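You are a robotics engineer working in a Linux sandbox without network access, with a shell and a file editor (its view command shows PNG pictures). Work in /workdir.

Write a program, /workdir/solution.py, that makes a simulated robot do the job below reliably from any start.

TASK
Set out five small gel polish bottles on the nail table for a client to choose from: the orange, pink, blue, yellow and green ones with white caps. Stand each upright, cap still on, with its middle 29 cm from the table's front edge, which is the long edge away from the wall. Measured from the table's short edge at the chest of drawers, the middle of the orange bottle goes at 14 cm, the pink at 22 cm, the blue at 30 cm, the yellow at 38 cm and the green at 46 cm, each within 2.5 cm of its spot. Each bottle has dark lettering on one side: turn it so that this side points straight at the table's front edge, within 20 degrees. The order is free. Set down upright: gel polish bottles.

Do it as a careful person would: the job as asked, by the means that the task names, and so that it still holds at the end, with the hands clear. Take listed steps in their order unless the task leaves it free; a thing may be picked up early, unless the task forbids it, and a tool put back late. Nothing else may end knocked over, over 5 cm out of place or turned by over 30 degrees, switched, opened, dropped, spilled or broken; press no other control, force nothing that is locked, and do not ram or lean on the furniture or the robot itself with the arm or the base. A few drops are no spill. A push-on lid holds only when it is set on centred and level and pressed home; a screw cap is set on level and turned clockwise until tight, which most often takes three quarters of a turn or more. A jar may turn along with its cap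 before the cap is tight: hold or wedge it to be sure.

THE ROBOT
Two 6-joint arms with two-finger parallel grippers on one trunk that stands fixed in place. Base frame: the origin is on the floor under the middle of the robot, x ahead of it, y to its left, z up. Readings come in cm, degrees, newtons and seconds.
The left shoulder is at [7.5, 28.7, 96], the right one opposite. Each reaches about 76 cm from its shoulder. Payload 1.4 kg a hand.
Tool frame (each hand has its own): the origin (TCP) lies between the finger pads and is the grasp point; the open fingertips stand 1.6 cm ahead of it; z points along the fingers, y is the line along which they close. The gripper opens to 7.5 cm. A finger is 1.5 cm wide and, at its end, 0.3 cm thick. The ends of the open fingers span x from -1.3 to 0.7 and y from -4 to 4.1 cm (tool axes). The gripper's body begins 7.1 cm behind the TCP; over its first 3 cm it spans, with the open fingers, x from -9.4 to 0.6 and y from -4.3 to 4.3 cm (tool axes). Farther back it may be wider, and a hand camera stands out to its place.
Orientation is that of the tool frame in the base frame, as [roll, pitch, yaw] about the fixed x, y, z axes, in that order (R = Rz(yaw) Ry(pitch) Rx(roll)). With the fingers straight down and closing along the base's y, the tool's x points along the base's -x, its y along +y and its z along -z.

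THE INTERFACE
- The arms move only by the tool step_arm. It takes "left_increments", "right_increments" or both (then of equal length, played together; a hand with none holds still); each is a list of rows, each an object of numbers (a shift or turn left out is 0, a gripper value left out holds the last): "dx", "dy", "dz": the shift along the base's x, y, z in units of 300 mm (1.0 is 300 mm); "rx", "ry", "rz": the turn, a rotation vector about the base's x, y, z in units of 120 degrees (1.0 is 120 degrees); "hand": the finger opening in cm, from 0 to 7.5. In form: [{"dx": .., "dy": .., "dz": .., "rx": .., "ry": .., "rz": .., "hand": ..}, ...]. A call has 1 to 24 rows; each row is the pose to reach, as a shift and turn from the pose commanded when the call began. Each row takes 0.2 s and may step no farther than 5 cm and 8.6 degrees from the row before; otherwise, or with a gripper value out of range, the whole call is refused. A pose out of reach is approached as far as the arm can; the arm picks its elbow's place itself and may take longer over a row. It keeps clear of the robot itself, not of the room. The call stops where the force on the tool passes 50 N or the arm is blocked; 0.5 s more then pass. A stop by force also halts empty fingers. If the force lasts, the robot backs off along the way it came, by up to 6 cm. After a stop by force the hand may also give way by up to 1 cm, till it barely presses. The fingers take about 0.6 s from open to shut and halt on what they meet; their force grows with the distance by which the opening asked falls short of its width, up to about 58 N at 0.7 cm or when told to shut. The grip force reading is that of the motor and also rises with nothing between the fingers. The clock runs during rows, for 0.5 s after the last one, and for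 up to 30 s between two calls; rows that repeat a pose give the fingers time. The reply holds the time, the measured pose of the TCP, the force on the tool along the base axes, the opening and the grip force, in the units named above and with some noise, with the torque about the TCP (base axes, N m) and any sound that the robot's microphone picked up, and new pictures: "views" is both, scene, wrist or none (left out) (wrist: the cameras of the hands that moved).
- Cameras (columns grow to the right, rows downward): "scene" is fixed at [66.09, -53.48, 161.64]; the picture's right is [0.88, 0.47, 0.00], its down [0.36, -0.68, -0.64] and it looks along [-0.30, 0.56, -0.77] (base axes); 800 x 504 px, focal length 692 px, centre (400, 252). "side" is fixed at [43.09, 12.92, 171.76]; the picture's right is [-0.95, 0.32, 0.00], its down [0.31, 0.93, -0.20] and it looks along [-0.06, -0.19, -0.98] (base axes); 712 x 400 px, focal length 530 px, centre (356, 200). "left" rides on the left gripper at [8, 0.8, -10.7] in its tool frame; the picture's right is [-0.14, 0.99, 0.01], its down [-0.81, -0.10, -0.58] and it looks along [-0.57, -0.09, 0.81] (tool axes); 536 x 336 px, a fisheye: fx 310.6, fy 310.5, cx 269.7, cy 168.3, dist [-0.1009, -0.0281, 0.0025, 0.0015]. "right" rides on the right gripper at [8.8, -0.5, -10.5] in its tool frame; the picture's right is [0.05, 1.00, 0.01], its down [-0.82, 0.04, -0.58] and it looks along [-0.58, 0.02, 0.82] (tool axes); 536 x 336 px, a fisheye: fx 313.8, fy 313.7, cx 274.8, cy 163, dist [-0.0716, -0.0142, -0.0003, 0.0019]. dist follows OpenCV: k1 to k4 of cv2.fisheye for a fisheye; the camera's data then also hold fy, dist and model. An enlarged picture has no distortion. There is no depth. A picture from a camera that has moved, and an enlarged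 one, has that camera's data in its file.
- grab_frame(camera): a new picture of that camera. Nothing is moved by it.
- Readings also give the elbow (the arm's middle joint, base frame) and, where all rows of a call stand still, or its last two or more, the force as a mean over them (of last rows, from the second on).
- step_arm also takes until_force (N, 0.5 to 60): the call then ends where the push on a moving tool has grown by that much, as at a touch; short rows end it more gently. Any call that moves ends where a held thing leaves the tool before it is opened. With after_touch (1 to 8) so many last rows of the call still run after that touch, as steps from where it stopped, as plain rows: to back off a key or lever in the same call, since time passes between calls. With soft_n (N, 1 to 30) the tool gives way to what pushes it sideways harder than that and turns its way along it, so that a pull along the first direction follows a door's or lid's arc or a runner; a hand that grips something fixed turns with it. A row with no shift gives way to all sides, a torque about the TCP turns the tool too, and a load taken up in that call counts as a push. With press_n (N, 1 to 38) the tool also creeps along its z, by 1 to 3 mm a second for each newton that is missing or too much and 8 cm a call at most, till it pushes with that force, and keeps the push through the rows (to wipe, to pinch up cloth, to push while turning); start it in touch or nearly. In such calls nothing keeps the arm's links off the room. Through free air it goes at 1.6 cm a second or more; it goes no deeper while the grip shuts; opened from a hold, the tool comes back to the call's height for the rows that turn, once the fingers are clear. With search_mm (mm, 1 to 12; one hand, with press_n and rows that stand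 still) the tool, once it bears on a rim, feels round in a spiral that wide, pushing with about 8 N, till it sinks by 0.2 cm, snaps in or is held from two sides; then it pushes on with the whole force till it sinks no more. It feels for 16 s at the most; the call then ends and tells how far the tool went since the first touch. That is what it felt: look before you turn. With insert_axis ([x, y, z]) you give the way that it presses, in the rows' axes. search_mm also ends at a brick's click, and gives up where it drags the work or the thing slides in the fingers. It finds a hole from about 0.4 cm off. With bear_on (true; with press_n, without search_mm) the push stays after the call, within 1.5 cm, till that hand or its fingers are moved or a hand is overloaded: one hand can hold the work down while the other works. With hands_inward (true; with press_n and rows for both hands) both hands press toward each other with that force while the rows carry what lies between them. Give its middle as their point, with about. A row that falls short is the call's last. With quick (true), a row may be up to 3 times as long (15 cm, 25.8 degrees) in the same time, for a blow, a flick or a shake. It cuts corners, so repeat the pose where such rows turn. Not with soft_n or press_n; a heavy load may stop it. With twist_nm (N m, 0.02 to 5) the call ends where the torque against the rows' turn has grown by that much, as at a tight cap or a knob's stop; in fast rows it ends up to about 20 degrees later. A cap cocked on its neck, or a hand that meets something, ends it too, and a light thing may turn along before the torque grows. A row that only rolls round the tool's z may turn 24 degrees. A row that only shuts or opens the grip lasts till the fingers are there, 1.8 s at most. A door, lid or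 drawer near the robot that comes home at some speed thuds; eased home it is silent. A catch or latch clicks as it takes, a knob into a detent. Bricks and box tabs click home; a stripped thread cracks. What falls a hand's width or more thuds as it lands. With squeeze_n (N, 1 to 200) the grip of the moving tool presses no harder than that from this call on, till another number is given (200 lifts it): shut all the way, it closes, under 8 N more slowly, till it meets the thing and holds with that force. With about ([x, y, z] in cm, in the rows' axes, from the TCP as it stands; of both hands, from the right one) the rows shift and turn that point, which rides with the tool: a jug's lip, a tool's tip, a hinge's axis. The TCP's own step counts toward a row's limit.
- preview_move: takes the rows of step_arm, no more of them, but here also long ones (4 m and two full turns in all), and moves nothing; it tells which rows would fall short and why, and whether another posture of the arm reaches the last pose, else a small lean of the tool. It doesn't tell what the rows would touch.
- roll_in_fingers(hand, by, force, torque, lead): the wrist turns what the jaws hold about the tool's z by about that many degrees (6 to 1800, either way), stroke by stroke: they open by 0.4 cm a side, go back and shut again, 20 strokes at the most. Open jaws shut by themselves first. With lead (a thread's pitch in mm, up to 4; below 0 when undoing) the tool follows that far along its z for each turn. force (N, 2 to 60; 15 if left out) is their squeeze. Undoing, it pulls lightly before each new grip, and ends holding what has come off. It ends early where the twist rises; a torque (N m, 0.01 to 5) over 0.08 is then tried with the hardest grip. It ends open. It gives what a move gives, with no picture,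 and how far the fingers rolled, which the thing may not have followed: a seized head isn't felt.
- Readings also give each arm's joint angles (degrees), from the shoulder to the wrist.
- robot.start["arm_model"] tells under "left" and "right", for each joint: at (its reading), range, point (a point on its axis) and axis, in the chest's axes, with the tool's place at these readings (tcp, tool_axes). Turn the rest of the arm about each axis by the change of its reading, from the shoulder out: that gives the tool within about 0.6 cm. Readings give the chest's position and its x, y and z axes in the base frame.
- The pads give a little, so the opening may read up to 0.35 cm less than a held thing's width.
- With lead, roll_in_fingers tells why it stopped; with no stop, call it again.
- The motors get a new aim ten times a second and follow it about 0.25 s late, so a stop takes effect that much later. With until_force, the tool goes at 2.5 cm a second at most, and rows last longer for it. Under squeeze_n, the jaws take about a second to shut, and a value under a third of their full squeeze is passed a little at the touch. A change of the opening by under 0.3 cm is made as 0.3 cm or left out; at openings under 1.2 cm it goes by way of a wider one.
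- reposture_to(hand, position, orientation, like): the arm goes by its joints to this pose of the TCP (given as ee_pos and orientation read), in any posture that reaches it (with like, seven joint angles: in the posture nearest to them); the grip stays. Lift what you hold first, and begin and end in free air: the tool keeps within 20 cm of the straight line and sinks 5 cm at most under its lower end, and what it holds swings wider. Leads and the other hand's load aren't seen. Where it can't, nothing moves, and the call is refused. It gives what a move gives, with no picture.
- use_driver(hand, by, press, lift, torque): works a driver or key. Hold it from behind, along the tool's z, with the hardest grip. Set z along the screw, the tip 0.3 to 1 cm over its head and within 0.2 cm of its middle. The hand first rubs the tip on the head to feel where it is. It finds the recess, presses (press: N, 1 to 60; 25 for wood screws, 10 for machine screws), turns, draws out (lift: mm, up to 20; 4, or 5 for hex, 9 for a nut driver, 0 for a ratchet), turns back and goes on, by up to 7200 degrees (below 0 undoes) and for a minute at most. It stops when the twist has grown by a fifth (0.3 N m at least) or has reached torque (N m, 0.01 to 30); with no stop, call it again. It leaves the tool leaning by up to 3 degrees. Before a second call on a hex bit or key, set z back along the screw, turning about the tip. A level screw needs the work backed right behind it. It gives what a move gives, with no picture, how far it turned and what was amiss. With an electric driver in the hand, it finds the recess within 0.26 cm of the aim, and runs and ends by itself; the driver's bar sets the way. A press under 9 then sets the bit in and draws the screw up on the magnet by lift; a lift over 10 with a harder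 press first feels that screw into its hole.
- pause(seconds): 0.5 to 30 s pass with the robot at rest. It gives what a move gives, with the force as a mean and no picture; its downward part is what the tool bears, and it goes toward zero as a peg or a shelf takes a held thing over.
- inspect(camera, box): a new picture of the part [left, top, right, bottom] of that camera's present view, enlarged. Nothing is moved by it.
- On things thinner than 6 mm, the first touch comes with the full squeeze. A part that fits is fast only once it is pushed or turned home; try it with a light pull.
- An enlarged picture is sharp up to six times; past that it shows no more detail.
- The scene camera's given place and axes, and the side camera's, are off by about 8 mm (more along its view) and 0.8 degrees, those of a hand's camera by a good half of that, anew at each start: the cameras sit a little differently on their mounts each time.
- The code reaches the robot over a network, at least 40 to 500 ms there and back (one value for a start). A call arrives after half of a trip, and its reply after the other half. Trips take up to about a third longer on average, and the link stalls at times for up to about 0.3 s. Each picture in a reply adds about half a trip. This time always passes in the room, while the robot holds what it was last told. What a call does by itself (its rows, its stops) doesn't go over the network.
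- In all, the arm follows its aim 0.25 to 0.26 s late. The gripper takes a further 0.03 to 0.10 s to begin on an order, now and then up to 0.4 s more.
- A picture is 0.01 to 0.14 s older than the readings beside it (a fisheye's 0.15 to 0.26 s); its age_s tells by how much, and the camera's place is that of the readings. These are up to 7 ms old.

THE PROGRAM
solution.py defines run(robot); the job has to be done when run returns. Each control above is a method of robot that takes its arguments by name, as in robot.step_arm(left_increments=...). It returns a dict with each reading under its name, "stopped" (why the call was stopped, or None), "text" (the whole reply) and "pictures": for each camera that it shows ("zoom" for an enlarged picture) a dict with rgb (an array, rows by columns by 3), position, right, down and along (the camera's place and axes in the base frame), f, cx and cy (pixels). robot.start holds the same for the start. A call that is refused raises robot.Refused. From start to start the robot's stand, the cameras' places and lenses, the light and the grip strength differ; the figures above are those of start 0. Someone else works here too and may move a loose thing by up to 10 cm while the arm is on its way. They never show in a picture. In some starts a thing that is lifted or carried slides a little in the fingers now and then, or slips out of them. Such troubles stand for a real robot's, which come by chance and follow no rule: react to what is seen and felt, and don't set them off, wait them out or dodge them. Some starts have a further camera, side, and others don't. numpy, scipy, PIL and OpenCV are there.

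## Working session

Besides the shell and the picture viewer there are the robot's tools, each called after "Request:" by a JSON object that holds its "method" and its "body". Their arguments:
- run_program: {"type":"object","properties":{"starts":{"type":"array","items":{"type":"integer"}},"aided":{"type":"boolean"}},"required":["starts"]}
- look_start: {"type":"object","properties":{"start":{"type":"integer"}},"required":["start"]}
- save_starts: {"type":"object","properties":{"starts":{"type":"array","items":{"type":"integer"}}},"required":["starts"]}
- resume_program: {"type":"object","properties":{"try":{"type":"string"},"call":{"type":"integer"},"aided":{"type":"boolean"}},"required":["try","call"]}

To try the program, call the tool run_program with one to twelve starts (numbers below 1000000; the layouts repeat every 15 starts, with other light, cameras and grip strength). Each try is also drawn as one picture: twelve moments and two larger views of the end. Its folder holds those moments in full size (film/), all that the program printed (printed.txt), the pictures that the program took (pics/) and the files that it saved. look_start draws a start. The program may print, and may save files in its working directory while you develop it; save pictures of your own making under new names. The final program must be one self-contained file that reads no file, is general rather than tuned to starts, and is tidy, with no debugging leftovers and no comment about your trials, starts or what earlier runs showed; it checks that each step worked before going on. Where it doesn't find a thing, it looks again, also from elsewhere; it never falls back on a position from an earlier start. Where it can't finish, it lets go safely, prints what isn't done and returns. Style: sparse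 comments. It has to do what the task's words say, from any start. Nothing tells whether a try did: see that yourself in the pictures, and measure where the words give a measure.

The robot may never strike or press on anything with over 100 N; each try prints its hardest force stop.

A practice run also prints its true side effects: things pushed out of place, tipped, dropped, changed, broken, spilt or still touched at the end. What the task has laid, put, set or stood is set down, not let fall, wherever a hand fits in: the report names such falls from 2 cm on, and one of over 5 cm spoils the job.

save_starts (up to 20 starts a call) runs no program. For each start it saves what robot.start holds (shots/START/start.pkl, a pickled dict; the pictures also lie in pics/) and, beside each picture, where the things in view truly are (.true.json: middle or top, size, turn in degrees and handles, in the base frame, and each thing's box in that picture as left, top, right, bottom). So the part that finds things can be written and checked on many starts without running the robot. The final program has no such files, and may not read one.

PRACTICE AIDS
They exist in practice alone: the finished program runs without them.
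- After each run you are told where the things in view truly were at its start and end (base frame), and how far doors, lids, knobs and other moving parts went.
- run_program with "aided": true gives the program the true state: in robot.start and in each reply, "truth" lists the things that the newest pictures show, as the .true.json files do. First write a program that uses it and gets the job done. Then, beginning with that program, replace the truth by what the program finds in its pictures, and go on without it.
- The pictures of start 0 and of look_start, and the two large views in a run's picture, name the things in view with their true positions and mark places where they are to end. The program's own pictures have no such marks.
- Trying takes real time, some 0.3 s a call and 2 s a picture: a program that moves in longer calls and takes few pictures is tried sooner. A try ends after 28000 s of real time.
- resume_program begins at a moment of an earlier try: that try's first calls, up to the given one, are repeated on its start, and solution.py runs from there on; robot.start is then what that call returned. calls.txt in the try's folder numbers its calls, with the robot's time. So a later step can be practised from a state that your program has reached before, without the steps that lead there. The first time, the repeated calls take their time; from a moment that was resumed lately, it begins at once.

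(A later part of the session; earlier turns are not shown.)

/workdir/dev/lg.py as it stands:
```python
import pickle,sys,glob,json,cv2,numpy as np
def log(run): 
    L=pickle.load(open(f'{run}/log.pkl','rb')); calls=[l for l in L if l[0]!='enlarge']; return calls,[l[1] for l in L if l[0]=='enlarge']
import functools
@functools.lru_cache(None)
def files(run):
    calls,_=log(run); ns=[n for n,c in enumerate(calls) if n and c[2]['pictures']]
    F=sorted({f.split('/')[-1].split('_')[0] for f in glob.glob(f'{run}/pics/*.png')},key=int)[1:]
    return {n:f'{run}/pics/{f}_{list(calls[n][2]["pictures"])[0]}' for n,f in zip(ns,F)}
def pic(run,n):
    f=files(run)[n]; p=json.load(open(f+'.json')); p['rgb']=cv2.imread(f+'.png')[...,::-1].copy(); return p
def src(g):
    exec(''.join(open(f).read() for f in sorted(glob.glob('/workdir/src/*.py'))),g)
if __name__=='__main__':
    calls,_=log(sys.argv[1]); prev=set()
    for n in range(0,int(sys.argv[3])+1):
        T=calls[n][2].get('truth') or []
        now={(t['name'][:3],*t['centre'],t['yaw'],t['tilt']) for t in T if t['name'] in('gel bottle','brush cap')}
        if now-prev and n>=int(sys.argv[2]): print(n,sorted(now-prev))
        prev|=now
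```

```bash
cd /workdir && cat dev/ev.py
```

```text
import sys; sys.path.insert(0,'/workdir/dev')
from lg import *; src(globals())
import re
def true_table(T):
    t=[t for t in T if t['name']=='nail table'][0]; k=t['size'][0]/144
    B=sorted([np.array(b['centre']) for b in T if b['name']=='gel bottle'],key=lambda c:c[1])
    inward=azimuth_of(B[0]-np.array(t['top']))-azimuth_of(np.array([-29.1,-60.0]))
    return Table(np.array(t['top'])-46.1*k*heading(inward)-75*k*heading(inward+90),inward),k
if __name__=='__main__':
  from tr import truth
  for run in sys.argv[1:]:
    calls,_=log(run); s=int(run.rstrip('/').split('start')[-1]); tb,k=true_table(truth(s%15)); out=[]
    if calls[0][2].get('truth'):
        last=max(n for n,c in enumerate(calls) if c[0]=='step_arm')
        B={tuple(t['centre']):t for c in calls[last:] for t in c[2].get('truth',[]) if t['name']=='gel bottle' and c[2]['pictures']}
        for c,al in FROM_SHORT_EDGE.items():
            t=min(B.values(),key=lambda t:norm(tb.measure(np.array(t['centre']))-[29,al])); e=tb.measure(np.array(t['centre']))-[29,al]
            out.append('%.1f,%.1f/%d%s'%(*e,round(wrap(t['yaw']+90-tb.inward)),' TILT' if t['tilt']>3 else ''))
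    tr=open(run+'/trace.txt').read()
    print(run[5:],'t',[c[2]['t'] for c in calls if 't' in c[2]][-1],'moves',tr.count('choose:'),'k %.3f'%k,re.findall(r'size \S+',tr)[-1:],*out)
    for l in tr.split('\n'):
        if l and l[0] not in ' @' and not l.startswith('All five'): print('     ',l[:170])
```

Request:
{"method": "run_program", "body": {"starts": [300]}}

```text
start 300: the program ran to its end; ended at 211 s after 203 calls; force stops 0; side effects: none; picture: runs/027_start300/film.png
truly, at the start (base frame, cm): gel bottle middle [46.6, -16.6, 78.4], turned -26.0 degrees; nail table top [71.8, 45.1, 76.2], turned -86.0 degrees; gel bottle middle [44.1, -8.7, 78.4], turned -156.0 degrees; gel bottle middle [45.6, -0.6, 78.4], turned -141.0 degrees; gel bottle middle [43.1, 7.2, 78.4], turned -136.0 degrees; gel bottle middle [44.6, 15.3, 78.4], turned -36.0 degrees; brush cap middle [43.1, 7.2, 79.9], turned -136.0 degrees; brush cap middle [44.6, 15.3, 79.9], turned -36.0 degrees; brush cap middle [45.6, -0.6, 79.9], turned -141.0 degrees; brush cap middle [44.1, -8.7, 79.9], turned -156.0 degrees; brush cap middle [44.9, 26.4, 79.9], turned 94.0 degrees; gel bottle middle [44.9, 26.4, 78.4], turned 94.0 degrees; brush cap middle [46.6, -16.6, 79.9], turned -26.0 degrees
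truly, at the end (base frame, cm): gel bottle middle [58.8, -16.8, 78.4], turned -85.0 degrees; nail table top [71.8, 45.1, 76.2], turned -86.0 degrees; gel bottle middle [58.6, -9.2, 78.4], turned -86.0 degrees; gel bottle middle [58.0, -1.4, 78.4], turned -86.0 degrees; gel bottle middle [57.5, 6.6, 78.4], turned -85.0 degrees; gel bottle middle [57.0, 15.0, 78.4], turned -87.0 degrees; brush cap middle [44.9, 26.4, 79.9], turned 94.0 degrees; gel bottle middle [44.9, 26.4, 78.4], turned 94.0 degrees; brush cap middle [57.0, 15.0, 79.9], turned -87.0 degrees; brush cap middle [58.8, -16.8, 79.9], turned -85.0 degrees; brush cap middle [58.6, -9.2, 79.9], turned -86.0 degrees; brush cap middle [57.5, 6.6, 79.9], turned -85.0 degrees
truly, parts that move: thirty second key slides from 0 (shut) to 2 (open) mm: -0 at the start, -0 to -0 on the way, -0 at the end; sixty second key slides from 0 (shut) to 2 (open) mm: -0 at the start, -0 to -0 on the way, -0 at the end; tweezer arm turns from 0 (shut) to 3 (open) degrees: -0 at the start, -0 to -0 on the way, -0 at the end; ninety second key slides from 0 (shut) to 2 (open) mm: -0 at the start, -0 to -0 on the way, -0 at the end; curing lamp drawer slides from 0 (shut) to 100 (open) mm: 0 at the start, 0 to 0 on the way, 0 at the end
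All five bottles stand on their spots with the lettering to the front.
```

View /workdir/runs/027_start300/film.png

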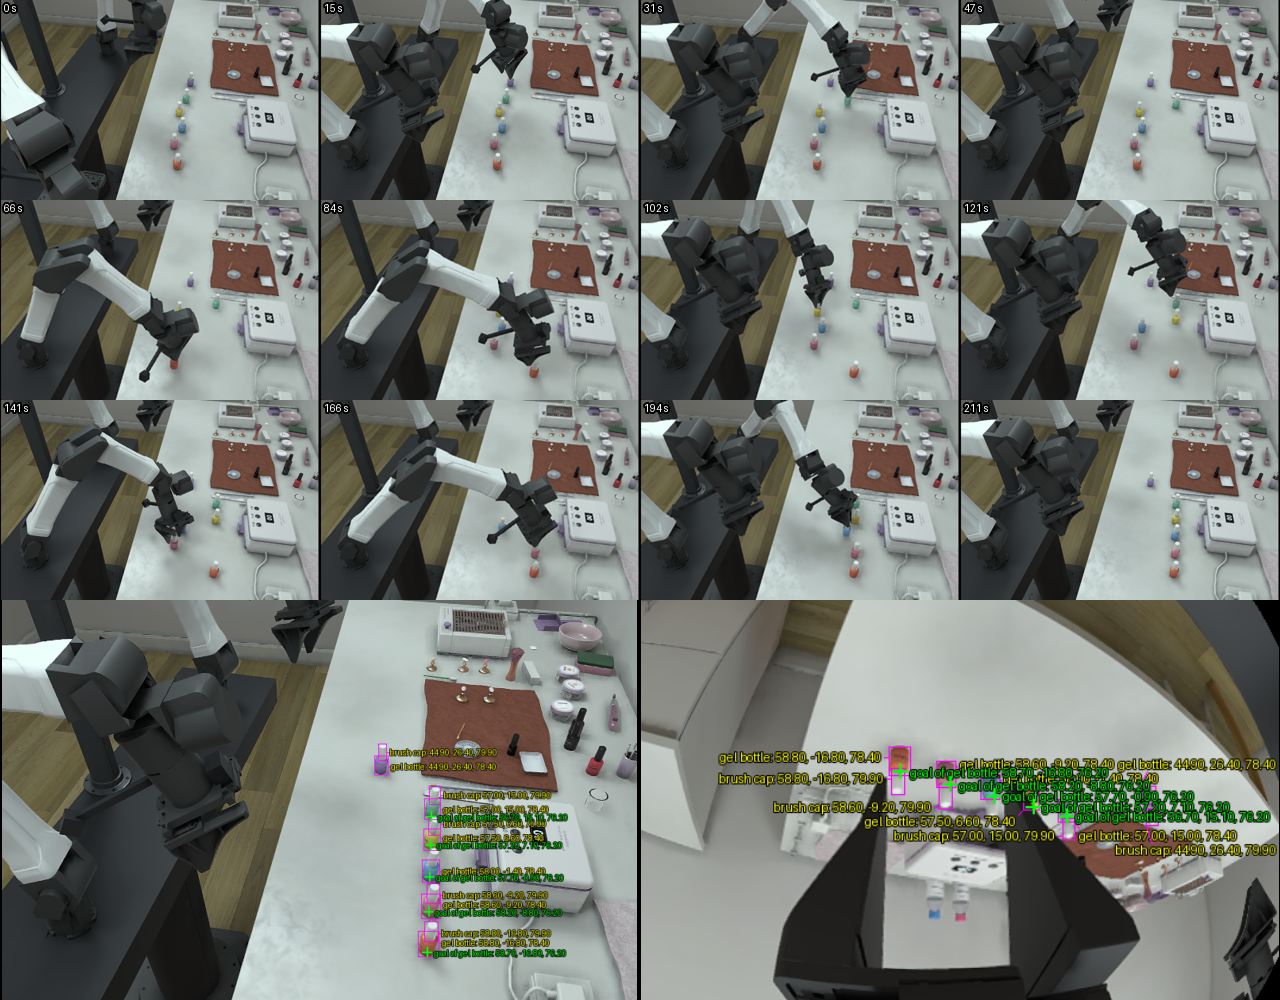

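```bash
cd /workdir && ls runs/027_start300 runs/027_start300/film; cat runs/027_start300/printed.txt; cat dev/tr.py
```

```text
runs/027_start300:
calls.txt
film
film.png
pics
printed.txt
solution.py

runs/027_start300/film:
00_0s.png
01_15s.png
02_31s.png
03_47s.png
04_66s.png
05_84s.png
06_102s.png
07_121s.png
08_141s.png
09_166s.png
10_194s.png
11_211s.png
All five bottles stand on their spots with the lettering to the front.
import json,glob,pickle,numpy as np
def truth(s):
    T={}
    for f in sorted(glob.glob(f'/workdir/shots/{s}/pics/*.true.json')):
        for t in json.load(open(f))['things']:
            T[(t['name'],tuple(t.get('centre',t.get('top'))))]=t
    return list(T.values())
if __name__=='__main__':
  for s in range(20):
    T=truth(s); d=pickle.load(open(f'/workdir/shots/{s}/start.pkl','rb'))
    B=sorted([t for t in T if t['name']=='gel bottle'],key=lambda t:t['centre'][1])
    C=[t for t in T if t['name']=='brush cap']
    print(s,[(*b['centre'][:2],int(b['yaw'])) for b in B],B[0]['size'],B[0]['foot_top_z'],C[0]['size'],C[0]['foot_top_z'])
    print('   ',[t for t in T if t['name'] not in('gel bottle','brush cap')], d['left_ee_pos'],d['right_ee_pos'],d['chest position'],{k:(v['rgb'].shape[:2],v['f']) for k,v in d['pictures'].items()})
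```

Request:
{"method": "run_program", "body": {"starts": [301,302,303,304,305,306,307,308,309,310,311,312]}}

```text
start 301: the program ran to its end; ended at 273 s after 238 calls; force stops 0; side effects: none; picture: runs/028_start301/film.png
truly, at the start (base frame, cm): gel bottle middle [47.6, -14.8, 76.4], turned -26.0 degrees; nail table top [71.5, 46.3, 74.2], turned -86.0 degrees; gel bottle middle [45.1, -7.1, 76.4], turned -156.0 degrees; gel bottle middle [46.4, 0.9, 76.4], turned -141.0 degrees; gel bottle middle [43.8, 8.6, 76.4], turned -136.0 degrees; gel bottle middle [45.2, 16.6, 76.4], turned -36.0 degrees; brush cap middle [45.2, 16.6, 77.9], turned -36.0 degrees; brush cap middle [43.8, 8.6, 77.9], turned -136.0 degrees; brush cap middle [45.4, 27.5, 77.9], turned 94.0 degrees; brush cap middle [46.4, 0.9, 77.9], turned -141.0 degrees; gel bottle middle [45.4, 27.5, 76.4], turned 94.0 degrees; brush cap middle [45.1, -7.1, 77.9], turned -156.0 degrees; brush cap middle [47.6, -14.8, 77.9], turned -26.0 degrees; worn emery board middle [64.0, 22.8, 74.4], turned 2.0 degrees; wax picker pencil middle [64.2, 25.7, 74.6], turned 5.0 degrees; thirty second key middle [71.4, 10.3, 82.8], slid to -0.0 (shut 0.0, open 0.1)
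truly, at the end (base frame, cm): gel bottle middle [60.4, -14.5, 76.4], turned -86.0 degrees; nail table top [71.5, 46.3, 74.2], turned -86.0 degrees; gel bottle middle [59.6, -5.9, 76.4], turned -87.0 degrees; gel bottle middle [59.3, 0.5, 76.4], turned -84.0 degrees; gel bottle middle [58.6, 9.1, 76.4], turned -85.0 degrees; gel bottle middle [57.4, 17.0, 76.4], turned -86.0 degrees; brush cap middle [45.4, 27.5, 77.9], turned 94.0 degrees; gel bottle middle [45.4, 27.5, 76.4], turned 94.0 degrees; brush cap middle [57.4, 17.0, 77.9], turned -86.0 degrees; brush cap middle [60.4, -14.5, 77.9], turned -86.0 degrees; brush cap middle [58.6, 9.1, 77.9], turned -85.0 degrees; brush cap middle [59.6, -5.9, 77.9], turned -87.0 degrees
truly, parts that move: thirty second key slides from 0 (shut) to 1 (open) mm: -0 at the start, -0 to -0 on the way, -0 at the end; rhinestone wheel cover turns from 0 (shut) to 360 (open) degrees: 63 at the start, 63 to 63 on the way, 63 at the end; sixty second key slides from 0 (shut) to 1 (open) mm: -0 at the start, -0 to -0 on the way, -0 at the end; tweezer arm turns from 0 (shut) to 3 (open) degrees: -0 at the start, -0 to -0 on the way, -0 at the end; ninety second key slides from 0 (shut) to 1 (open) mm: -0 at the start, -0 to -0 on the way, -0 at the end; curing lamp drawer slides from 0 (shut) to 98 (open) mm: 0 at the start, 0 to 0 on the way, 0 at the end
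All five bottles stand on their spots with the lettering to the front.

start 302: the program ran to its end; ended at 189 s after 192 calls; force stops 0; side effects: none; picture: runs/028_start302/film.png
truly, at the start (base frame, cm): gel bottle middle [37.0, -13.1, 78.9], turned -34.0 degrees; nail table top [69.9, 44.9, 76.7], turned -94.0 degrees; gel bottle middle [35.6, -5.0, 78.9], turned -164.0 degrees; gel bottle middle [38.1, 2.9, 78.9], turned -149.0 degrees; gel bottle middle [36.6, 11.0, 78.9], turned -144.0 degrees; gel bottle middle [39.1, 18.8, 78.9], turned -44.0 degrees; brush cap middle [36.6, 11.0, 80.5], turned -144.0 degrees; brush cap middle [39.1, 18.8, 80.5], turned -44.0 degrees; brush cap middle [38.1, 2.9, 80.5], turned -149.0 degrees; brush cap middle [35.6, -5.0, 80.5], turned -164.0 degrees; brush cap middle [40.9, 29.8, 80.5], turned 86.0 degrees; gel bottle middle [40.9, 29.8, 78.9], turned 86.0 degrees; brush cap middle [37.0, -13.1, 80.5], turned -34.0 degrees; thirty second key middle [64.5, 8.6, 85.4], slid to -0.0 (shut 0.0, open 0.2); worn emery board middle [58.9, 22.3, 76.9], turned -6.0 degrees; sixty second key middle [64.3, 4.6, 85.4], slid to -0.0 (shut 0.0, open 0.2)
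truly, at the end (base frame, cm): gel bottle middle [48.6, -14.4, 78.9], turned -93.0 degrees; nail table top [69.9, 44.9, 76.7], turned -94.0 degrees; gel bottle middle [49.5, -6.4, 78.9], turned -93.0 degrees; gel bottle middle [50.3, 0.4, 78.9], turned -92.0 degrees; gel bottle middle [50.8, 8.4, 78.9], turned -91.0 degrees; gel bottle middle [51.3, 16.6, 78.9], turned -93.0 degrees; brush cap middle [40.9, 29.8, 80.5], turned 86.0 degrees; gel bottle middle [40.9, 29.8, 78.9], turned 86.0 degrees; brush cap middle [48.6, -14.4, 80.5], turned -93.0 degrees; brush cap middle [51.3, 16.6, 80.5], turned -93.0 degrees; brush cap middle [50.8, 8.4, 80.5], turned -91.0 degrees; brush cap middle [49.5, -6.4, 80.5], turned -93.0 degrees; brush cap middle [50.3, 0.4, 80.5], turned -92.0 degrees; worn emery board middle [58.9, 22.3, 76.9], turned -6.0 degrees; wax picker pencil middle [59.6, 25.2, 77.0], turned -3.0 degrees; rhinestone wheel cover middle [60.7, 38.4, 77.8], turned to 141.5 degrees (shut 0.0, open 360.0)
truly, parts that move: thirty second key slides from 0 (shut) to 2 (open) mm: -0 at the start, -0 to -0 on the way, -0 at the end; sixty second key slides from 0 (shut) to 2 (open) mm: -0 at the start, -0 to -0 on the way, -0 at the end; rhinestone wheel cover turns from 0 (shut) to 360 (open) degrees: 141.5 at the start, 141.5 to 141.5 on the way, 141.5 at the end; ninety second key slides from 0 (shut) to 2 (open) mm: -0 at the start, -0 to -0 on the way, -0 at the end; curing lamp drawer slides from 0 (shut) to 100 (open) mm: 0 at the start, 0 to 0 on the way, 0 at the end
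All five bottles stand on their spots with the lettering to the front.

start 303: the program ran to its end; ended at 324 s after 217 calls; force stops 0; side effects: none; picture: runs/028_start303/film.png
truly, at the start (base frame, cm): gel bottle middle [44.4, -8.3, 78.6], turned -27.0 degrees; nail table top [69.8, 53.3, 76.3], turned -87.0 degrees; gel bottle middle [42.0, -0.5, 78.6], turned -157.0 degrees; gel bottle middle [43.5, 7.6, 78.6], turned -142.0 degrees; gel bottle middle [41.0, 15.5, 78.6], turned -137.0 degrees; gel bottle middle [42.5, 23.6, 78.6], turned -37.0 degrees; brush cap middle [41.0, 15.5, 80.1], turned -137.0 degrees; brush cap middle [42.5, 23.6, 80.1], turned -37.0 degrees; brush cap middle [43.5, 7.6, 80.1], turned -142.0 degrees; brush cap middle [42.9, 34.7, 80.1], turned 93.0 degrees; gel bottle middle [42.9, 34.7, 78.6], turned 93.0 degrees; brush cap middle [42.0, -0.5, 80.1], turned -157.0 degrees; brush cap middle [44.4, -8.3, 80.1], turned -27.0 degrees; worn emery board middle [61.7, 29.6, 76.5], turned 1.0 degrees; thirty second key middle [69.0, 16.7, 85.0], slid to -0.0 (shut 0.0, open 0.2); wax picker pencil middle [62.0, 32.5, 76.7], turned 4.0 degrees
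truly, at the end (base frame, cm): gel bottle middle [56.6, -8.1, 78.6], turned -87.0 degrees; nail table top [69.8, 53.3, 76.3], turned -87.0 degrees; gel bottle middle [56.3, -1.4, 78.6], turned -86.0 degrees; gel bottle middle [55.7, 6.5, 78.6], turned -86.0 degrees; gel bottle middle [55.6, 14.6, 78.6], turned -85.0 degrees; gel bottle middle [54.7, 22.9, 78.6], turned -87.0 degrees; brush cap middle [42.9, 34.7, 80.1], turned 93.0 degrees; gel bottle middle [42.9, 34.7, 78.6], turned 93.0 degrees; brush cap middle [54.7, 22.9, 80.1], turned -87.0 degrees; brush cap middle [55.6, 14.6, 80.1], turned -85.0 degrees; brush cap middle [56.6, -8.1, 80.1], turned -87.0 degrees; brush cap middle [55.7, 6.5, 80.1], turned -86.0 degrees; worn emery board middle [61.7, 29.6, 76.5], turned 1.0 degrees; brush cap middle [56.3, -1.4, 80.1], turned -86.0 degrees; wax picker pencil middle [62.0, 32.5, 76.7], turned 4.0 degrees
truly, parts that move: thirty second key slides from 0 (shut) to 2 (open) mm: -0 at the start, -0 to -0 on the way, -0 at the end; sixty second key slides from 0 (shut) to 2 (open) mm: -0 at the start, -0 to -0 on the way, -0 at the end; ninety second key slides from 0 (shut) to 2 (open) mm: -0 at the start, -0 to -0 on the way, -0 at the end; curing lamp drawer slides from 0 (shut) to 100 (open) mm: 0 at the start, 0 to 0 on the way, 0 at the end; tweezer arm turns from 0 (shut) to 3 (open) degrees: -0 at the start, -0 to -0 on the way, -0 at the end
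The green bottle slid in the fingers and is set down.
All five bottles stand on their spots with the lettering to the front.

start 304: the program ran to its end; ended at 356 s after 263 calls; force stops 0; side effects: none; picture: runs/028_start304/film.png
truly, at the start (base frame, cm): gel bottle middle [44.9, -6.3, 78.7], turned -24.0 degrees; nail table top [66.9, 56.6, 76.5], turned -84.0 degrees; gel bottle middle [42.0, 1.4, 78.7], turned -154.0 degrees; gel bottle middle [43.1, 9.6, 78.7], turned -139.0 degrees; gel bottle middle [40.2, 17.3, 78.7], turned -134.0 degrees; gel bottle middle [41.3, 25.5, 78.7], turned -34.0 degrees; brush cap middle [40.2, 17.3, 80.3], turned -134.0 degrees; brush cap middle [41.3, 25.5, 80.3], turned -34.0 degrees; brush cap middle [43.1, 9.6, 80.3], turned -139.0 degrees; brush cap middle [41.0, 36.5, 80.3], turned 96.0 degrees; gel bottle middle [41.0, 36.5, 78.7], turned 96.0 degrees; brush cap middle [42.0, 1.4, 80.3], turned -154.0 degrees; brush cap middle [44.9, -6.3, 80.3], turned -24.0 degrees; worn emery board middle [60.1, 32.4, 76.7], turned 4.0 degrees; thirty second key middle [68.1, 20.0, 85.2], slid to -0.0 (shut 0.0, open 0.2); wax picker pencil middle [60.3, 35.4, 76.8], turned 7.0 degrees
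truly, at the end (base frame, cm): gel bottle middle [56.9, -5.7, 78.7], turned -82.0 degrees; nail table top [66.9, 56.6, 76.5], turned -84.0 degrees; gel bottle middle [55.9, 1.6, 78.7], turned -84.0 degrees; gel bottle middle [55.0, 9.8, 78.7], turned -84.0 degrees; gel bottle middle [54.2, 17.6, 78.7], turned -84.0 degrees; gel bottle middle [53.5, 26.0, 78.7], turned -85.0 degrees; brush cap middle [41.0, 36.5, 80.3], turned 96.0 degrees; gel bottle middle [41.0, 36.5, 78.7], turned 96.0 degrees; brush cap middle [53.5, 26.0, 80.3], turned -85.0 degrees; brush cap middle [54.2, 17.6, 80.3], turned -84.0 degrees; brush cap middle [55.0, 9.8, 80.3], turned -84.0 degrees; brush cap middle [56.9, -5.7, 80.3], turned -82.0 degrees; worn emery board middle [60.1, 32.4, 76.7], turned 4.0 degrees; brush cap middle [55.9, 1.6, 80.3], turned -84.0 degrees; wax picker pencil middle [60.3, 35.4, 76.8], turned 7.0 degrees
truly, parts that move: thirty second key slides from 0 (shut) to 2 (open) mm: -0 at the start, -0 to -0 on the way, -0 at the end; sixty second key slides from 0 (shut) to 2 (open) mm: -0 at the start, -0 to -0 on the way, -0 at the end; ninety second key slides from 0 (shut) to 2 (open) mm: -0 at the start, -0 to -0 on the way, -0 at the end; curing lamp drawer slides from 0 (shut) to 100 (open) mm: 0 at the start, 0 to 0 on the way, 0 at the end
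The yellow bottle slid in the fingers and is set down.
The yellow bottle slid in the fingers and is set down.
All five bottles stand on their spots with the lettering to the front.

start 305: the program ran to its end; ended at 255 s after 195 calls; force stops 0; side effects: none; picture: runs/028_start305/film.png
truly, at the start (base frame, cm): gel bottle middle [39.1, -13.1, 79.0], turned -30.0 degrees; nail table top [67.7, 47.1, 76.7], turned -90.0 degrees; gel bottle middle [37.0, -5.1, 79.0], turned -160.0 degrees; gel bottle middle [39.0, 2.9, 79.0], turned -145.0 degrees; gel bottle middle [36.9, 10.9, 79.0], turned -140.0 degrees; gel bottle middle [38.9, 18.9, 79.0], turned -40.0 degrees; brush cap middle [36.9, 10.9, 80.5], turned -140.0 degrees; brush cap middle [38.9, 18.9, 80.5], turned -40.0 degrees; brush cap middle [39.8, 29.9, 80.5], turned 90.0 degrees; brush cap middle [39.0, 2.9, 80.5], turned -145.0 degrees; gel bottle middle [39.8, 29.9, 79.0], turned 90.0 degrees; brush cap middle [37.0, -5.1, 80.5], turned -160.0 degrees; brush cap middle [39.1, -13.1, 80.5], turned -30.0 degrees; worn emery board middle [58.4, 23.8, 76.9], turned -2.0 degrees; wax picker pencil middle [58.8, 26.7, 77.1], turned 1.0 degrees; thirty second key middle [64.9, 10.6, 85.4], slid to -0.0 (shut 0.0, open 0.2)
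truly, at the end (base frame, cm): gel bottle middle [51.2, -13.5, 79.0], turned -88.0 degrees; nail table top [67.7, 47.1, 76.7], turned -90.0 degrees; gel bottle middle [51.5, -5.6, 79.0], turned -87.0 degrees; gel bottle middle [51.0, 1.8, 79.0], turned -91.0 degrees; gel bottle middle [50.7, 10.1, 79.0], turned -91.0 degrees; gel bottle middle [51.4, 18.5, 79.0], turned -92.0 degrees; brush cap middle [39.8, 29.9, 80.5], turned 90.0 degrees; gel bottle middle [39.8, 29.9, 79.0], turned 90.0 degrees; brush cap middle [51.4, 18.5, 80.5], turned -92.0 degrees; brush cap middle [51.2, -13.5, 80.5], turned -88.0 degrees; brush cap middle [50.7, 10.1, 80.5], turned -91.0 degrees; brush cap middle [51.5, -5.6, 80.5], turned -87.0 degrees; brush cap middle [51.0, 1.8, 80.5], turned -91.0 degrees; worn emery board middle [58.4, 23.8, 76.9], turned -2.0 degrees; wax picker pencil middle [58.8, 26.7, 77.1], turned 1.0 degrees; rhinestone wheel cover middle [59.0, 40.0, 77.8], turned to 178.6 degrees (shut 0.0, open 360.0)
truly, parts that move: thirty second key slides from 0 (shut) to 2 (open) mm: -0 at the start, -0 to -0 on the way, -0 at the end; rhinestone wheel cover turns from 0 (shut) to 360 (open) degrees: 178.6 at the start, 178.6 to 178.6 on the way, 178.6 at the end; sixty second key slides from 0 (shut) to 2 (open) mm: -0 at the start, -0 to -0 on the way, -0 at the end; ninety second key slides from 0 (shut) to 2 (open) mm: -0 at the start, -0 to -0 on the way, -0 at the end; curing lamp drawer slides from 0 (shut) to 100 (open) mm: 0 at the start, 0 to 0 on the way, 0 at the end; tweezer arm turns from 0 (shut) to 3 (open) degrees: -0 at the start, -0 to -0 on the way, -0 at the end
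All five bottles stand on their spots with the lettering to the front.

start 306: the program ran to its end; ended at 232 s after 199 calls; force stops 0; side effects: none; picture: runs/028_start306/film.png
truly, at the start (base frame, cm): gel bottle middle [38.3, -14.3, 80.0], turned -35.0 degrees; nail table top [72.9, 43.9, 77.7], turned -95.0 degrees; gel bottle middle [37.0, -6.0, 80.0], turned -165.0 degrees; gel bottle middle [39.7, 1.9, 80.0], turned -150.0 degrees; gel bottle middle [38.4, 10.2, 80.0], turned -145.0 degrees; gel bottle middle [41.1, 18.1, 80.0], turned -45.0 degrees; brush cap middle [38.4, 10.2, 81.6], turned -145.0 degrees; brush cap middle [41.1, 18.1, 81.6], turned -45.0 degrees; brush cap middle [39.7, 1.9, 81.6], turned -150.0 degrees; brush cap middle [37.0, -6.0, 81.6], turned -165.0 degrees; brush cap middle [43.0, 29.1, 81.6], turned 85.0 degrees; gel bottle middle [43.0, 29.1, 80.0], turned 85.0 degrees; brush cap middle [38.3, -14.3, 81.6], turned -35.0 degrees; worn emery board middle [61.2, 21.3, 77.9], turned -7.0 degrees; thirty second key middle [66.7, 7.2, 86.6], slid to -0.0 (shut 0.0, open 0.2); sixty second key middle [66.3, 3.2, 86.6], slid to -0.0 (shut 0.0, open 0.2)
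truly, at the end (base frame, cm): gel bottle middle [49.8, -16.3, 80.0], turned -92.0 degrees; nail table top [72.9, 43.9, 77.7], turned -95.0 degrees; gel bottle middle [51.5, -8.3, 80.0], turned -92.0 degrees; gel bottle middle [51.6, -0.9, 80.0], turned -96.0 degrees; gel bottle middle [51.9, 7.2, 80.0], turned -95.0 degrees; gel bottle middle [53.0, 15.4, 80.0], turned -96.0 degrees; brush cap middle [43.0, 29.1, 81.6], turned 85.0 degrees; gel bottle middle [43.0, 29.1, 80.0], turned 85.0 degrees; brush cap middle [49.8, -16.3, 81.6], turned -92.0 degrees; brush cap middle [53.0, 15.4, 81.6], turned -96.0 degrees; brush cap middle [51.5, -8.3, 81.6], turned -92.0 degrees; brush cap middle [51.9, 7.2, 81.6], turned -95.0 degrees; brush cap middle [51.6, -0.9, 81.6], turned -96.0 degrees; worn emery board middle [61.2, 21.3, 77.9], turned -7.0 degrees; wax picker pencil middle [62.0, 24.2, 78.1], turned -4.0 degrees
truly, parts that move: thirty second key slides from 0 (shut) to 2 (open) mm: -0 at the start, -0 to -0 on the way, -0 at the end; sixty second key slides from 0 (shut) to 2 (open) mm: -0 at the start, -0 to -0 on the way, -0 at the end; tweezer arm turns from 0 (shut) to 3 (open) degrees: -0 at the start, -0 to -0 on the way, -0 at the end; ninety second key slides from 0 (shut) to 2 (open) mm: -0 at the start, -0 to -0 on the way, -0 at the end; curing lamp drawer slides from 0 (shut) to 102 (open) mm: 0 at the start, 0 to 0 on the way, 0 at the end
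All five bottles stand on their spots with the lettering to the front.

start 307: the program ran to its end; ended at 248 s after 192 calls; force stops 0; side effects: none; picture: runs/028_start307/film.png
truly, at the start (base frame, cm): gel bottle middle [42.8, -17.1, 77.6], turned -35.0 degrees; nail table top [76.4, 40.4, 75.4], turned -95.0 degrees; gel bottle middle [41.4, -8.9, 77.6], turned -165.0 degrees; gel bottle middle [44.1, -1.1, 77.6], turned -150.0 degrees; gel bottle middle [42.7, 7.0, 77.6], turned -145.0 degrees; gel bottle middle [45.3, 14.8, 77.6], turned -45.0 degrees; brush cap middle [41.4, -8.9, 79.2], turned -165.0 degrees; brush cap middle [42.8, -17.1, 79.2], turned -35.0 degrees; brush cap middle [44.1, -1.1, 79.2], turned -150.0 degrees; brush cap middle [42.7, 7.0, 79.2], turned -145.0 degrees; brush cap middle [45.3, 14.8, 79.2], turned -45.0 degrees; brush cap middle [47.2, 25.7, 79.2], turned 85.0 degrees; gel bottle middle [47.2, 25.7, 77.6], turned 85.0 degrees; ninety second key middle [69.9, -3.7, 84.1], slid to -0.0 (shut 0.0, open 0.2); sixty second key middle [70.3, 0.3, 84.1], slid to -0.0 (shut 0.0, open 0.2)
truly, at the end (base frame, cm): gel bottle middle [55.1, -18.8, 77.6], turned -95.0 degrees; nail table top [76.4, 40.4, 75.4], turned -95.0 degrees; gel bottle middle [55.6, -10.9, 77.6], turned -94.0 degrees; gel bottle middle [56.6, -2.7, 77.6], turned -93.0 degrees; gel bottle middle [56.8, 4.4, 77.6], turned -95.0 degrees; gel bottle middle [57.8, 12.7, 77.6], turned -96.0 degrees; brush cap middle [47.2, 25.7, 79.2], turned 85.0 degrees; gel bottle middle [47.2, 25.7, 77.6], turned 85.0 degrees; brush cap middle [55.1, -18.8, 79.2], turned -95.0 degrees; brush cap middle [55.6, -10.9, 79.2], turned -94.0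 degrees; brush cap middle [57.8, 12.7, 79.2], turned -96.0 degrees; brush cap middle [56.8, 4.4, 79.2], turned -95.0 degrees; brush cap middle [56.6, -2.7, 79.2], turned -93.0 degrees
truly, parts that move: ninety second key slides from 0 (shut) to 2 (open) mm: -0 at the start, -0 to -0 on the way, -0 at the end; sixty second key slides from 0 (shut) to 2 (open) mm: -0 at the start, -0 to -0 on the way, -0 at the end; thirty second key slides from 0 (shut) to 2 (open) mm: -0 at the start, -0 to -0 on the way, -0 at the end; tweezer arm turns from 0 (shut) to 3 (open) degrees: -0 at the start, -0 to -0 on the way, -0 at the end; curing lamp drawer slides from 0 (shut) to 100 (open) mm: 0 at the start, 0 to 0 on the way, 0 at the end
All five bottles stand on their spots with the lettering to the front.

start 308: the program ran to its end; ended at 196 s after 201 calls; force stops 0; side effects: none; picture: runs/028_start308/film.png
truly, at the start (base frame, cm): gel bottle middle [36.7, -17.5, 78.4], turned -35.0 degrees; nail table top [70.8, 39.7, 76.2], turned -95.0 degrees; gel bottle middle [35.4, -9.4, 78.4], turned -165.0 degrees; gel bottle middle [38.1, -1.6, 78.4], turned -150.0 degrees; gel bottle middle [36.8, 6.6, 78.4], turned -145.0 degrees; gel bottle middle [39.5, 14.4, 78.4], turned -45.0 degrees; brush cap middle [36.7, -17.5, 80.0], turned -35.0 degrees; brush cap middle [36.8, 6.6, 80.0], turned -145.0 degrees; brush cap middle [39.5, 14.4, 80.0], turned -45.0 degrees; brush cap middle [35.4, -9.4, 80.0], turned -165.0 degrees; brush cap middle [38.1, -1.6, 80.0], turned -150.0 degrees; brush cap middle [41.5, 25.2, 80.0], turned 85.0 degrees; gel bottle middle [41.5, 25.2, 78.4], turned 85.0 degrees; curing lamp cord middle [63.2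, -21.4, 77.6]; worn emery board middle [59.3, 17.4, 76.4], turned -7.0 degrees; thirty second key middle [64.6, 3.6, 84.9], slid to -0.0 (shut 0.0, open 0.2)
truly, at the end (base frame, cm): gel bottle middle [48.2, -19.8, 78.4], turned -94.0 degrees; nail table top [70.8, 39.7, 76.2], turned -95.0 degrees; gel bottle middle [49.4, -12.0, 78.4], turned -94.0 degrees; gel bottle middle [50.1, -4.0, 78.4], turned -93.0 degrees; gel bottle middle [50.7, 3.6, 78.4], turned -93.0 degrees; gel bottle middle [51.5, 11.9, 78.4], turned -94.0 degrees; brush cap middle [41.5, 25.2, 80.0], turned 85.0 degrees; gel bottle middle [41.5, 25.2, 78.4], turned 85.0 degrees; brush cap middle [48.2, -19.8, 80.0], turned -94.0 degrees; brush cap middle [49.4, -12.0, 80.0], turned -94.0 degrees; brush cap middle [51.5, 11.9, 80.0], turned -94.0 degrees; brush cap middle [50.1, -4.0, 80.0], turned -93.0 degrees; brush cap middle [50.7, 3.6, 80.0], turned -93.0 degrees; worn emery board middle [59.3, 17.4, 76.4], turned -7.0 degrees; wax picker pencil middle [60.1, 20.3, 76.6], turned -4.0 degrees; rhinestone wheel cover middle [61.5, 33.6, 77.3], turned to 193.6 degrees (shut 0.0, open 360.0)
truly, parts that move: thirty second key slides from 0 (shut) to 2 (open) mm: -0 at the start, -0 to -0 on the way, -0 at the end; ninety second key slides from 0 (shut) to 2 (open) mm: -0 at the start, -0 to -0 on the way, -0 at the end; rhinestone wheel cover turns from 0 (shut) to 360 (open) degrees: 193.6 at the start, 193.6 to 193.6 on the way, 193.6 at the end; sixty second key slides from 0 (shut) to 2 (open) mm: -0 at the start, -0 to -0 on the way, -0 at the end; tweezer arm turns from 0 (shut) to 3 (open) degrees: -0 at the start, -0 to -0 on the way, -0 at the end; curing lamp drawer slides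 from 0 (shut) to 100 (open) mm: 0 at the start, 0 to 0 on the way, 0 at the end
All five bottles stand on their spots with the lettering to the front.

start 309: the program ran to its end; ended at 201 s after 195 calls; force stops 0; side effects: none; picture: runs/028_start309/film.png
truly, at the start (base frame, cm): gel bottle middle [40.6, -11.8, 78.5], turned -24.0 degrees; nail table top [63.6, 50.8, 76.2], turned -84.0 degrees; gel bottle middle [37.8, -4.0, 78.5], turned -154.0 degrees; gel bottle middle [39.0, 4.1, 78.5], turned -139.0 degrees; gel bottle middle [36.2, 11.9, 78.5], turned -134.0 degrees; gel bottle middle [37.5, 20.1, 78.5], turned -34.0 degrees; brush cap middle [36.2, 11.9, 80.0], turned -134.0 degrees; brush cap middle [40.6, -11.8, 80.0], turned -24.0 degrees; brush cap middle [37.5, 20.1, 80.0], turned -34.0 degrees; brush cap middle [37.8, -4.0, 80.0], turned -154.0 degrees; brush cap middle [39.0, 4.1, 80.0], turned -139.0 degrees; brush cap middle [37.4, 31.1, 80.0], turned 96.0 degrees; gel bottle middle [37.4, 31.1, 78.5], turned 96.0 degrees; worn emery board middle [56.4, 26.7, 76.4], turned 4.0 degrees; thirty second key middle [64.2, 14.1, 84.9], slid to -0.0 (shut 0.0, open 0.2); sixty second key middle [64.6, 10.2, 84.9], slid to -0.0 (shut 0.0, open 0.2)
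truly, at the end (base frame, cm): gel bottle middle [52.3, -11.6, 78.5], turned -82.0 degrees; nail table top [63.6, 50.8, 76.2], turned -84.0 degrees; gel bottle middle [52.1, -3.5, 78.5], turned -83.0 degrees; gel bottle middle [51.0, 3.7, 78.5], turned -86.0 degrees; gel bottle middle [50.2, 11.9, 78.5], turned -86.0 degrees; gel bottle middle [49.9, 20.0, 78.5], turned -87.0 degrees; brush cap middle [37.4, 31.1, 80.0], turned 96.0 degrees; gel bottle middle [37.4, 31.1, 78.5], turned 96.0 degrees; brush cap middle [49.9, 20.0, 80.0], turned -87.0 degrees; brush cap middle [50.2, 11.9, 80.0], turned -86.0 degrees; brush cap middle [52.3, -11.6, 80.0], turned -82.0 degrees; worn emery board middle [56.4, 26.7, 76.4], turned 4.0 degrees; brush cap middle [51.0, 3.7, 80.0], turned -86.0 degrees; wax picker pencil middle [56.6, 29.7, 76.6], turned 7.0 degrees; brush cap middle [52.1, -3.5, 80.0], turned -83.0 degrees; rhinestone wheel cover middle [55.7, 42.9, 77.3], turned to 26.9 degrees (shut 0.0, open 360.0)
truly, parts that move: thirty second key slides from 0 (shut) to 2 (open) mm: -0 at the start, -0 to -0 on the way, -0 at the end; sixty second key slides from 0 (shut) to 2 (open) mm: -0 at the start, -0 to -0 on the way, -0 at the end; ninety second key slides from 0 (shut) to 2 (open) mm: -0 at the start, -0 to -0 on the way, -0 at the end; rhinestone wheel cover turns from 0 (shut) to 360 (open) degrees: 26.9 at the start, 26.9 to 26.9 on the way, 26.9 at the end; curing lamp drawer slides from 0 (shut) to 100 (open) mm: 0 at the start, 0 to 0 on the way, 0 at the end
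All five bottles stand on their spots with the lettering to the front.

start 310: the program ran to its end; ended at 208 s after 210 calls; force stops 0; side effects: none; picture: runs/028_start310/film.png
truly, at the start (base frame, cm): gel bottle middle [43.7, -19.1, 78.1], turned -30.0 degrees; nail table top [72.3, 41.1, 75.9], turned -90.0 degrees; gel bottle middle [41.6, -11.1, 78.1], turned -160.0 degrees; gel bottle middle [43.6, -3.1, 78.1], turned -145.0 degrees; gel bottle middle [41.5, 4.9, 78.1], turned -140.0 degrees; gel bottle middle [43.4, 12.9, 78.1], turned -40.0 degrees; brush cap middle [43.4, 12.9, 79.7], turned -40.0 degrees; brush cap middle [41.5, 4.9, 79.7], turned -140.0 degrees; brush cap middle [44.4, 23.9, 79.7], turned 90.0 degrees; gel bottle middle [44.4, 23.9, 78.1], turned 90.0 degrees; brush cap middle [43.6, -3.1, 79.7], turned -145.0 degrees; brush cap middle [41.6, -11.1, 79.7], turned -160.0 degrees; brush cap middle [43.7, -19.1, 79.7], turned -30.0 degrees; worn emery board middle [62.9, 17.9, 76.1], turned -2.0 degrees; wax picker pencil middle [63.4, 20.8, 76.2], turned 1.0 degrees; thirty second key middle [69.5, 4.6, 84.6], slid to -0.0 (shut 0.0, open 0.2)
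truly, at the end (base frame, cm): gel bottle middle [55.8, -20.3, 78.1], turned -87.0 degrees; nail table top [72.3, 41.1, 75.9], turned -90.0 degrees; gel bottle middle [56.5, -12.0, 78.1], turned -86.0 degrees; gel bottle middle [56.7, -3.7, 78.1], turned -86.0 degrees; gel bottle middle [55.7, 3.4, 78.1], turned -91.0 degrees; gel bottle middle [55.8, 11.5, 78.1], turned -89.0 degrees; brush cap middle [44.4, 23.9, 79.7], turned 90.0 degrees; gel bottle middle [44.4, 23.9, 78.1], turned 90.0 degrees; brush cap middle [55.8, -20.3, 79.7], turned -87.0 degrees; brush cap middle [55.8, 11.5, 79.7], turned -89.0 degrees; brush cap middle [56.5, -12.0, 79.7], turned -86.0 degrees; brush cap middle [55.7, 3.4, 79.7], turned -91.0 degrees; brush cap middle [56.7, -3.7, 79.7], turned -86.0 degrees
truly, parts that move: thirty second key slides from 0 (shut) to 2 (open) mm: -0 at the start, -0 to -0 on the way, -0 at the end; rhinestone wheel cover turns from 0 (shut) to 360 (open) degrees: 354 at the start, 354 to 354 on the way, 354 at the end; tweezer arm turns from 0 (shut) to 3 (open) degrees: -0 at the start, -0 to -0 on the way, -0 at the end; sixty second key slides from 0 (shut) to 2 (open) mm: -0 at the start, -0 to -0 on the way, -0 at the end; ninety second key slides from 0 (shut) to 2 (open) mm: -0 at the start, -0 to -0 on the way, -0 at the end; curing lamp drawer slides from 0 (shut) to 100 (open) mm: 0 at the start, 0 to 0 on the way, 0 at the end
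All five bottles stand on their spots with the lettering to the front.

start 311: the program ran to its end; ended at 245 s after 193 calls; force stops 0; side effects: none; picture: runs/028_start311/film.png
truly, at the start (base frame, cm): gel bottle middle [41.3, -10.0, 78.6], turned -26.0 degrees; nail table top [65.8, 51.9, 76.3], turned -86.0 degrees; gel bottle middle [38.7, -2.2, 78.6], turned -156.0 degrees; gel bottle middle [40.1, 5.9, 78.6], turned -141.0 degrees; gel bottle middle [37.5, 13.8, 78.6], turned -136.0 degrees; gel bottle middle [38.9, 21.9, 78.6], turned -36.0 degrees; brush cap middle [38.9, 21.9, 80.1], turned -36.0 degrees; brush cap middle [37.5, 13.8, 80.1], turned -136.0 degrees; brush cap middle [39.1, 32.9, 80.1], turned 94.0 degrees; gel bottle middle [39.1, 32.9, 78.6], turned 94.0 degrees; brush cap middle [40.1, 5.9, 80.1], turned -141.0 degrees; brush cap middle [38.7, -2.2, 80.1], turned -156.0 degrees; worn emery board middle [58.0, 28.1, 76.5], turned 2.0 degrees; wax picker pencil middle [58.3, 31.0, 76.7], turned 5.0 degrees; thirty second key middle [65.5, 15.3, 85.0], slid to -0.0 (shut 0.0, open 0.2); sixty second key middle [65.8, 11.3, 85.0], slid to -0.0 (shut 0.0, open 0.2)
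truly, at the end (base frame, cm): gel bottle middle [53.1, -10.0, 78.6], turned -84.0 degrees; nail table top [65.8, 51.9, 76.3], turned -86.0 degrees; gel bottle middle [53.3, -2.3, 78.6], turned -85.0 degrees; gel bottle middle [52.4, 4.9, 78.6], turned -84.0 degrees; gel bottle middle [52.0, 13.2, 78.6], turned -84.0 degrees; gel bottle middle [51.3, 21.1, 78.6], turned -85.0 degrees; brush cap middle [39.1, 32.9, 80.1], turned 94.0 degrees; gel bottle middle [39.1, 32.9, 78.6], turned 94.0 degrees; brush cap middle [51.3, 21.1, 80.1], turned -85.0 degrees; brush cap middle [52.0, 13.2, 80.1], turned -84.0 degrees; brush cap middle [53.1, -10.0, 80.1], turned -84.0 degrees; brush cap middle [52.4, 4.9, 80.1], turned -84.0 degrees; worn emery board middle [58.0, 28.1, 76.5], turned 2.0 degrees; wax picker pencil middle [58.3, 31.0, 76.7], turned 5.0 degrees; brush cap middle [53.3, -2.3, 80.1], turned -85.0 degrees; rhinestone wheel cover middle [57.6, 44.3, 77.4], turned to 152.6 degrees (shut 0.0, open 360.0)
truly, parts that move: thirty second key slides from 0 (shut) to 2 (open) mm: -0 at the start, -0 to -0 on the way, -0 at the end; sixty second key slides from 0 (shut) to 2 (open) mm: -0 at the start, -0 to -0 on the way, -0 at the end; rhinestone wheel cover turns from 0 (shut) to 360 (open) degrees: 152.6 at the start, 152.6 to 152.6 on the way, 152.6 at the end; tweezer arm turns from 0 (shut) to 3 (open) degrees: -0 at the start, -0 to -0 on the way, -0 at the end; ninety second key slides from 0 (shut) to 2 (open) mm: -0 at the start, -0 to -0 on the way, -0 at the end; curing lamp drawer slides from 0 (shut) to 100 (open) mm: 0 at the start, 0 to 0 on the way, 0 at the end
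All five bottles stand on their spots with the lettering to the front.

start 312: the program ran to its end; ended at 236 s after 199 calls; force stops 0; side effects: none; picture: runs/028_start312/film.png
truly, at the start (base frame, cm): gel bottle middle [41.2, -13.9, 78.0], turned -35.0 degrees; nail table top [75.3, 43.4, 75.8], turned -95.0 degrees; gel bottle middle [39.9, -5.7, 78.0], turned -165.0 degrees; gel bottle middle [42.6, 2.1, 78.0], turned -150.0 degrees; gel bottle middle [41.3, 10.2, 78.0], turned -145.0 degrees; gel bottle middle [44.0, 18.0, 78.0], turned -45.0 degrees; brush cap middle [41.2, -13.9, 79.6], turned -35.0 degrees; brush cap middle [41.3, 10.2, 79.6], turned -145.0 degrees; brush cap middle [39.9, -5.7, 79.6], turned -165.0 degrees; brush cap middle [44.0, 18.0, 79.6], turned -45.0 degrees; brush cap middle [42.6, 2.1, 79.6], turned -150.0 degrees; brush cap middle [45.9, 28.9, 79.6], turned 85.0 degrees; gel bottle middle [45.9, 28.9, 78.0], turned 85.0 degrees; worn emery board middle [63.8, 21.1, 76.0], turned -7.0 degrees; wax picker pencil middle [62.5, 24.4, 76.1], turned -4.0 degrees; thirty second key middle [69.1, 7.3, 84.5], slid to -0.0 (shut 0.0, open 0.2)
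truly, at the end (base frame, cm): gel bottle middle [52.9, -15.8, 78.0], turned -95.0 degrees; nail table top [75.3, 43.4, 75.8], turned -95.0 degrees; gel bottle middle [54.2, -8.1, 78.0], turned -96.0 degrees; gel bottle middle [54.8, -0.4, 78.0], turned -95.0 degrees; gel bottle middle [55.4, 7.7, 78.0], turned -93.0 degrees; gel bottle middle [55.8, 15.9, 78.0], turned -95.0 degrees; brush cap middle [45.9, 28.9, 79.6], turned 85.0 degrees; gel bottle middle [45.9, 28.9, 78.0], turned 85.0 degrees; brush cap middle [52.9, -15.8, 79.6], turned -95.0 degrees; brush cap middle [55.8, 15.9, 79.6], turned -95.0 degrees; brush cap middle [54.2, -8.1, 79.6], turned -96.0 degrees; brush cap middle [55.4, 7.7, 79.6], turned -93.0 degrees; brush cap middle [54.8, -0.4, 79.6], turned -95.0 degrees; wax picker pencil middle [62.5, 24.4, 76.1], turned -4.0 degrees
truly, parts that move: thirty second key slides from 0 (shut) to 2 (open) mm: -0 at the start, -0 to -0 on the way, -0 at the end; ninety second key slides from 0 (shut) to 2 (open) mm: -0 at the start, -0 to -0 on the way, -0 at the end; sixty second key slides from 0 (shut) to 2 (open) mm: -0 at the start, -0 to -0 on the way, -0 at the end; tweezer arm turns from 0 (shut) to 3 (open) degrees: -0 at the start, -0 to -0 on the way, -0 at the end; curing lamp drawer slides from 0 (shut) to 100 (open) mm: 0 at the start, 0 to 0 on the way, 0 at the end
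All five bottles stand on their spots with the lettering to the front.
```

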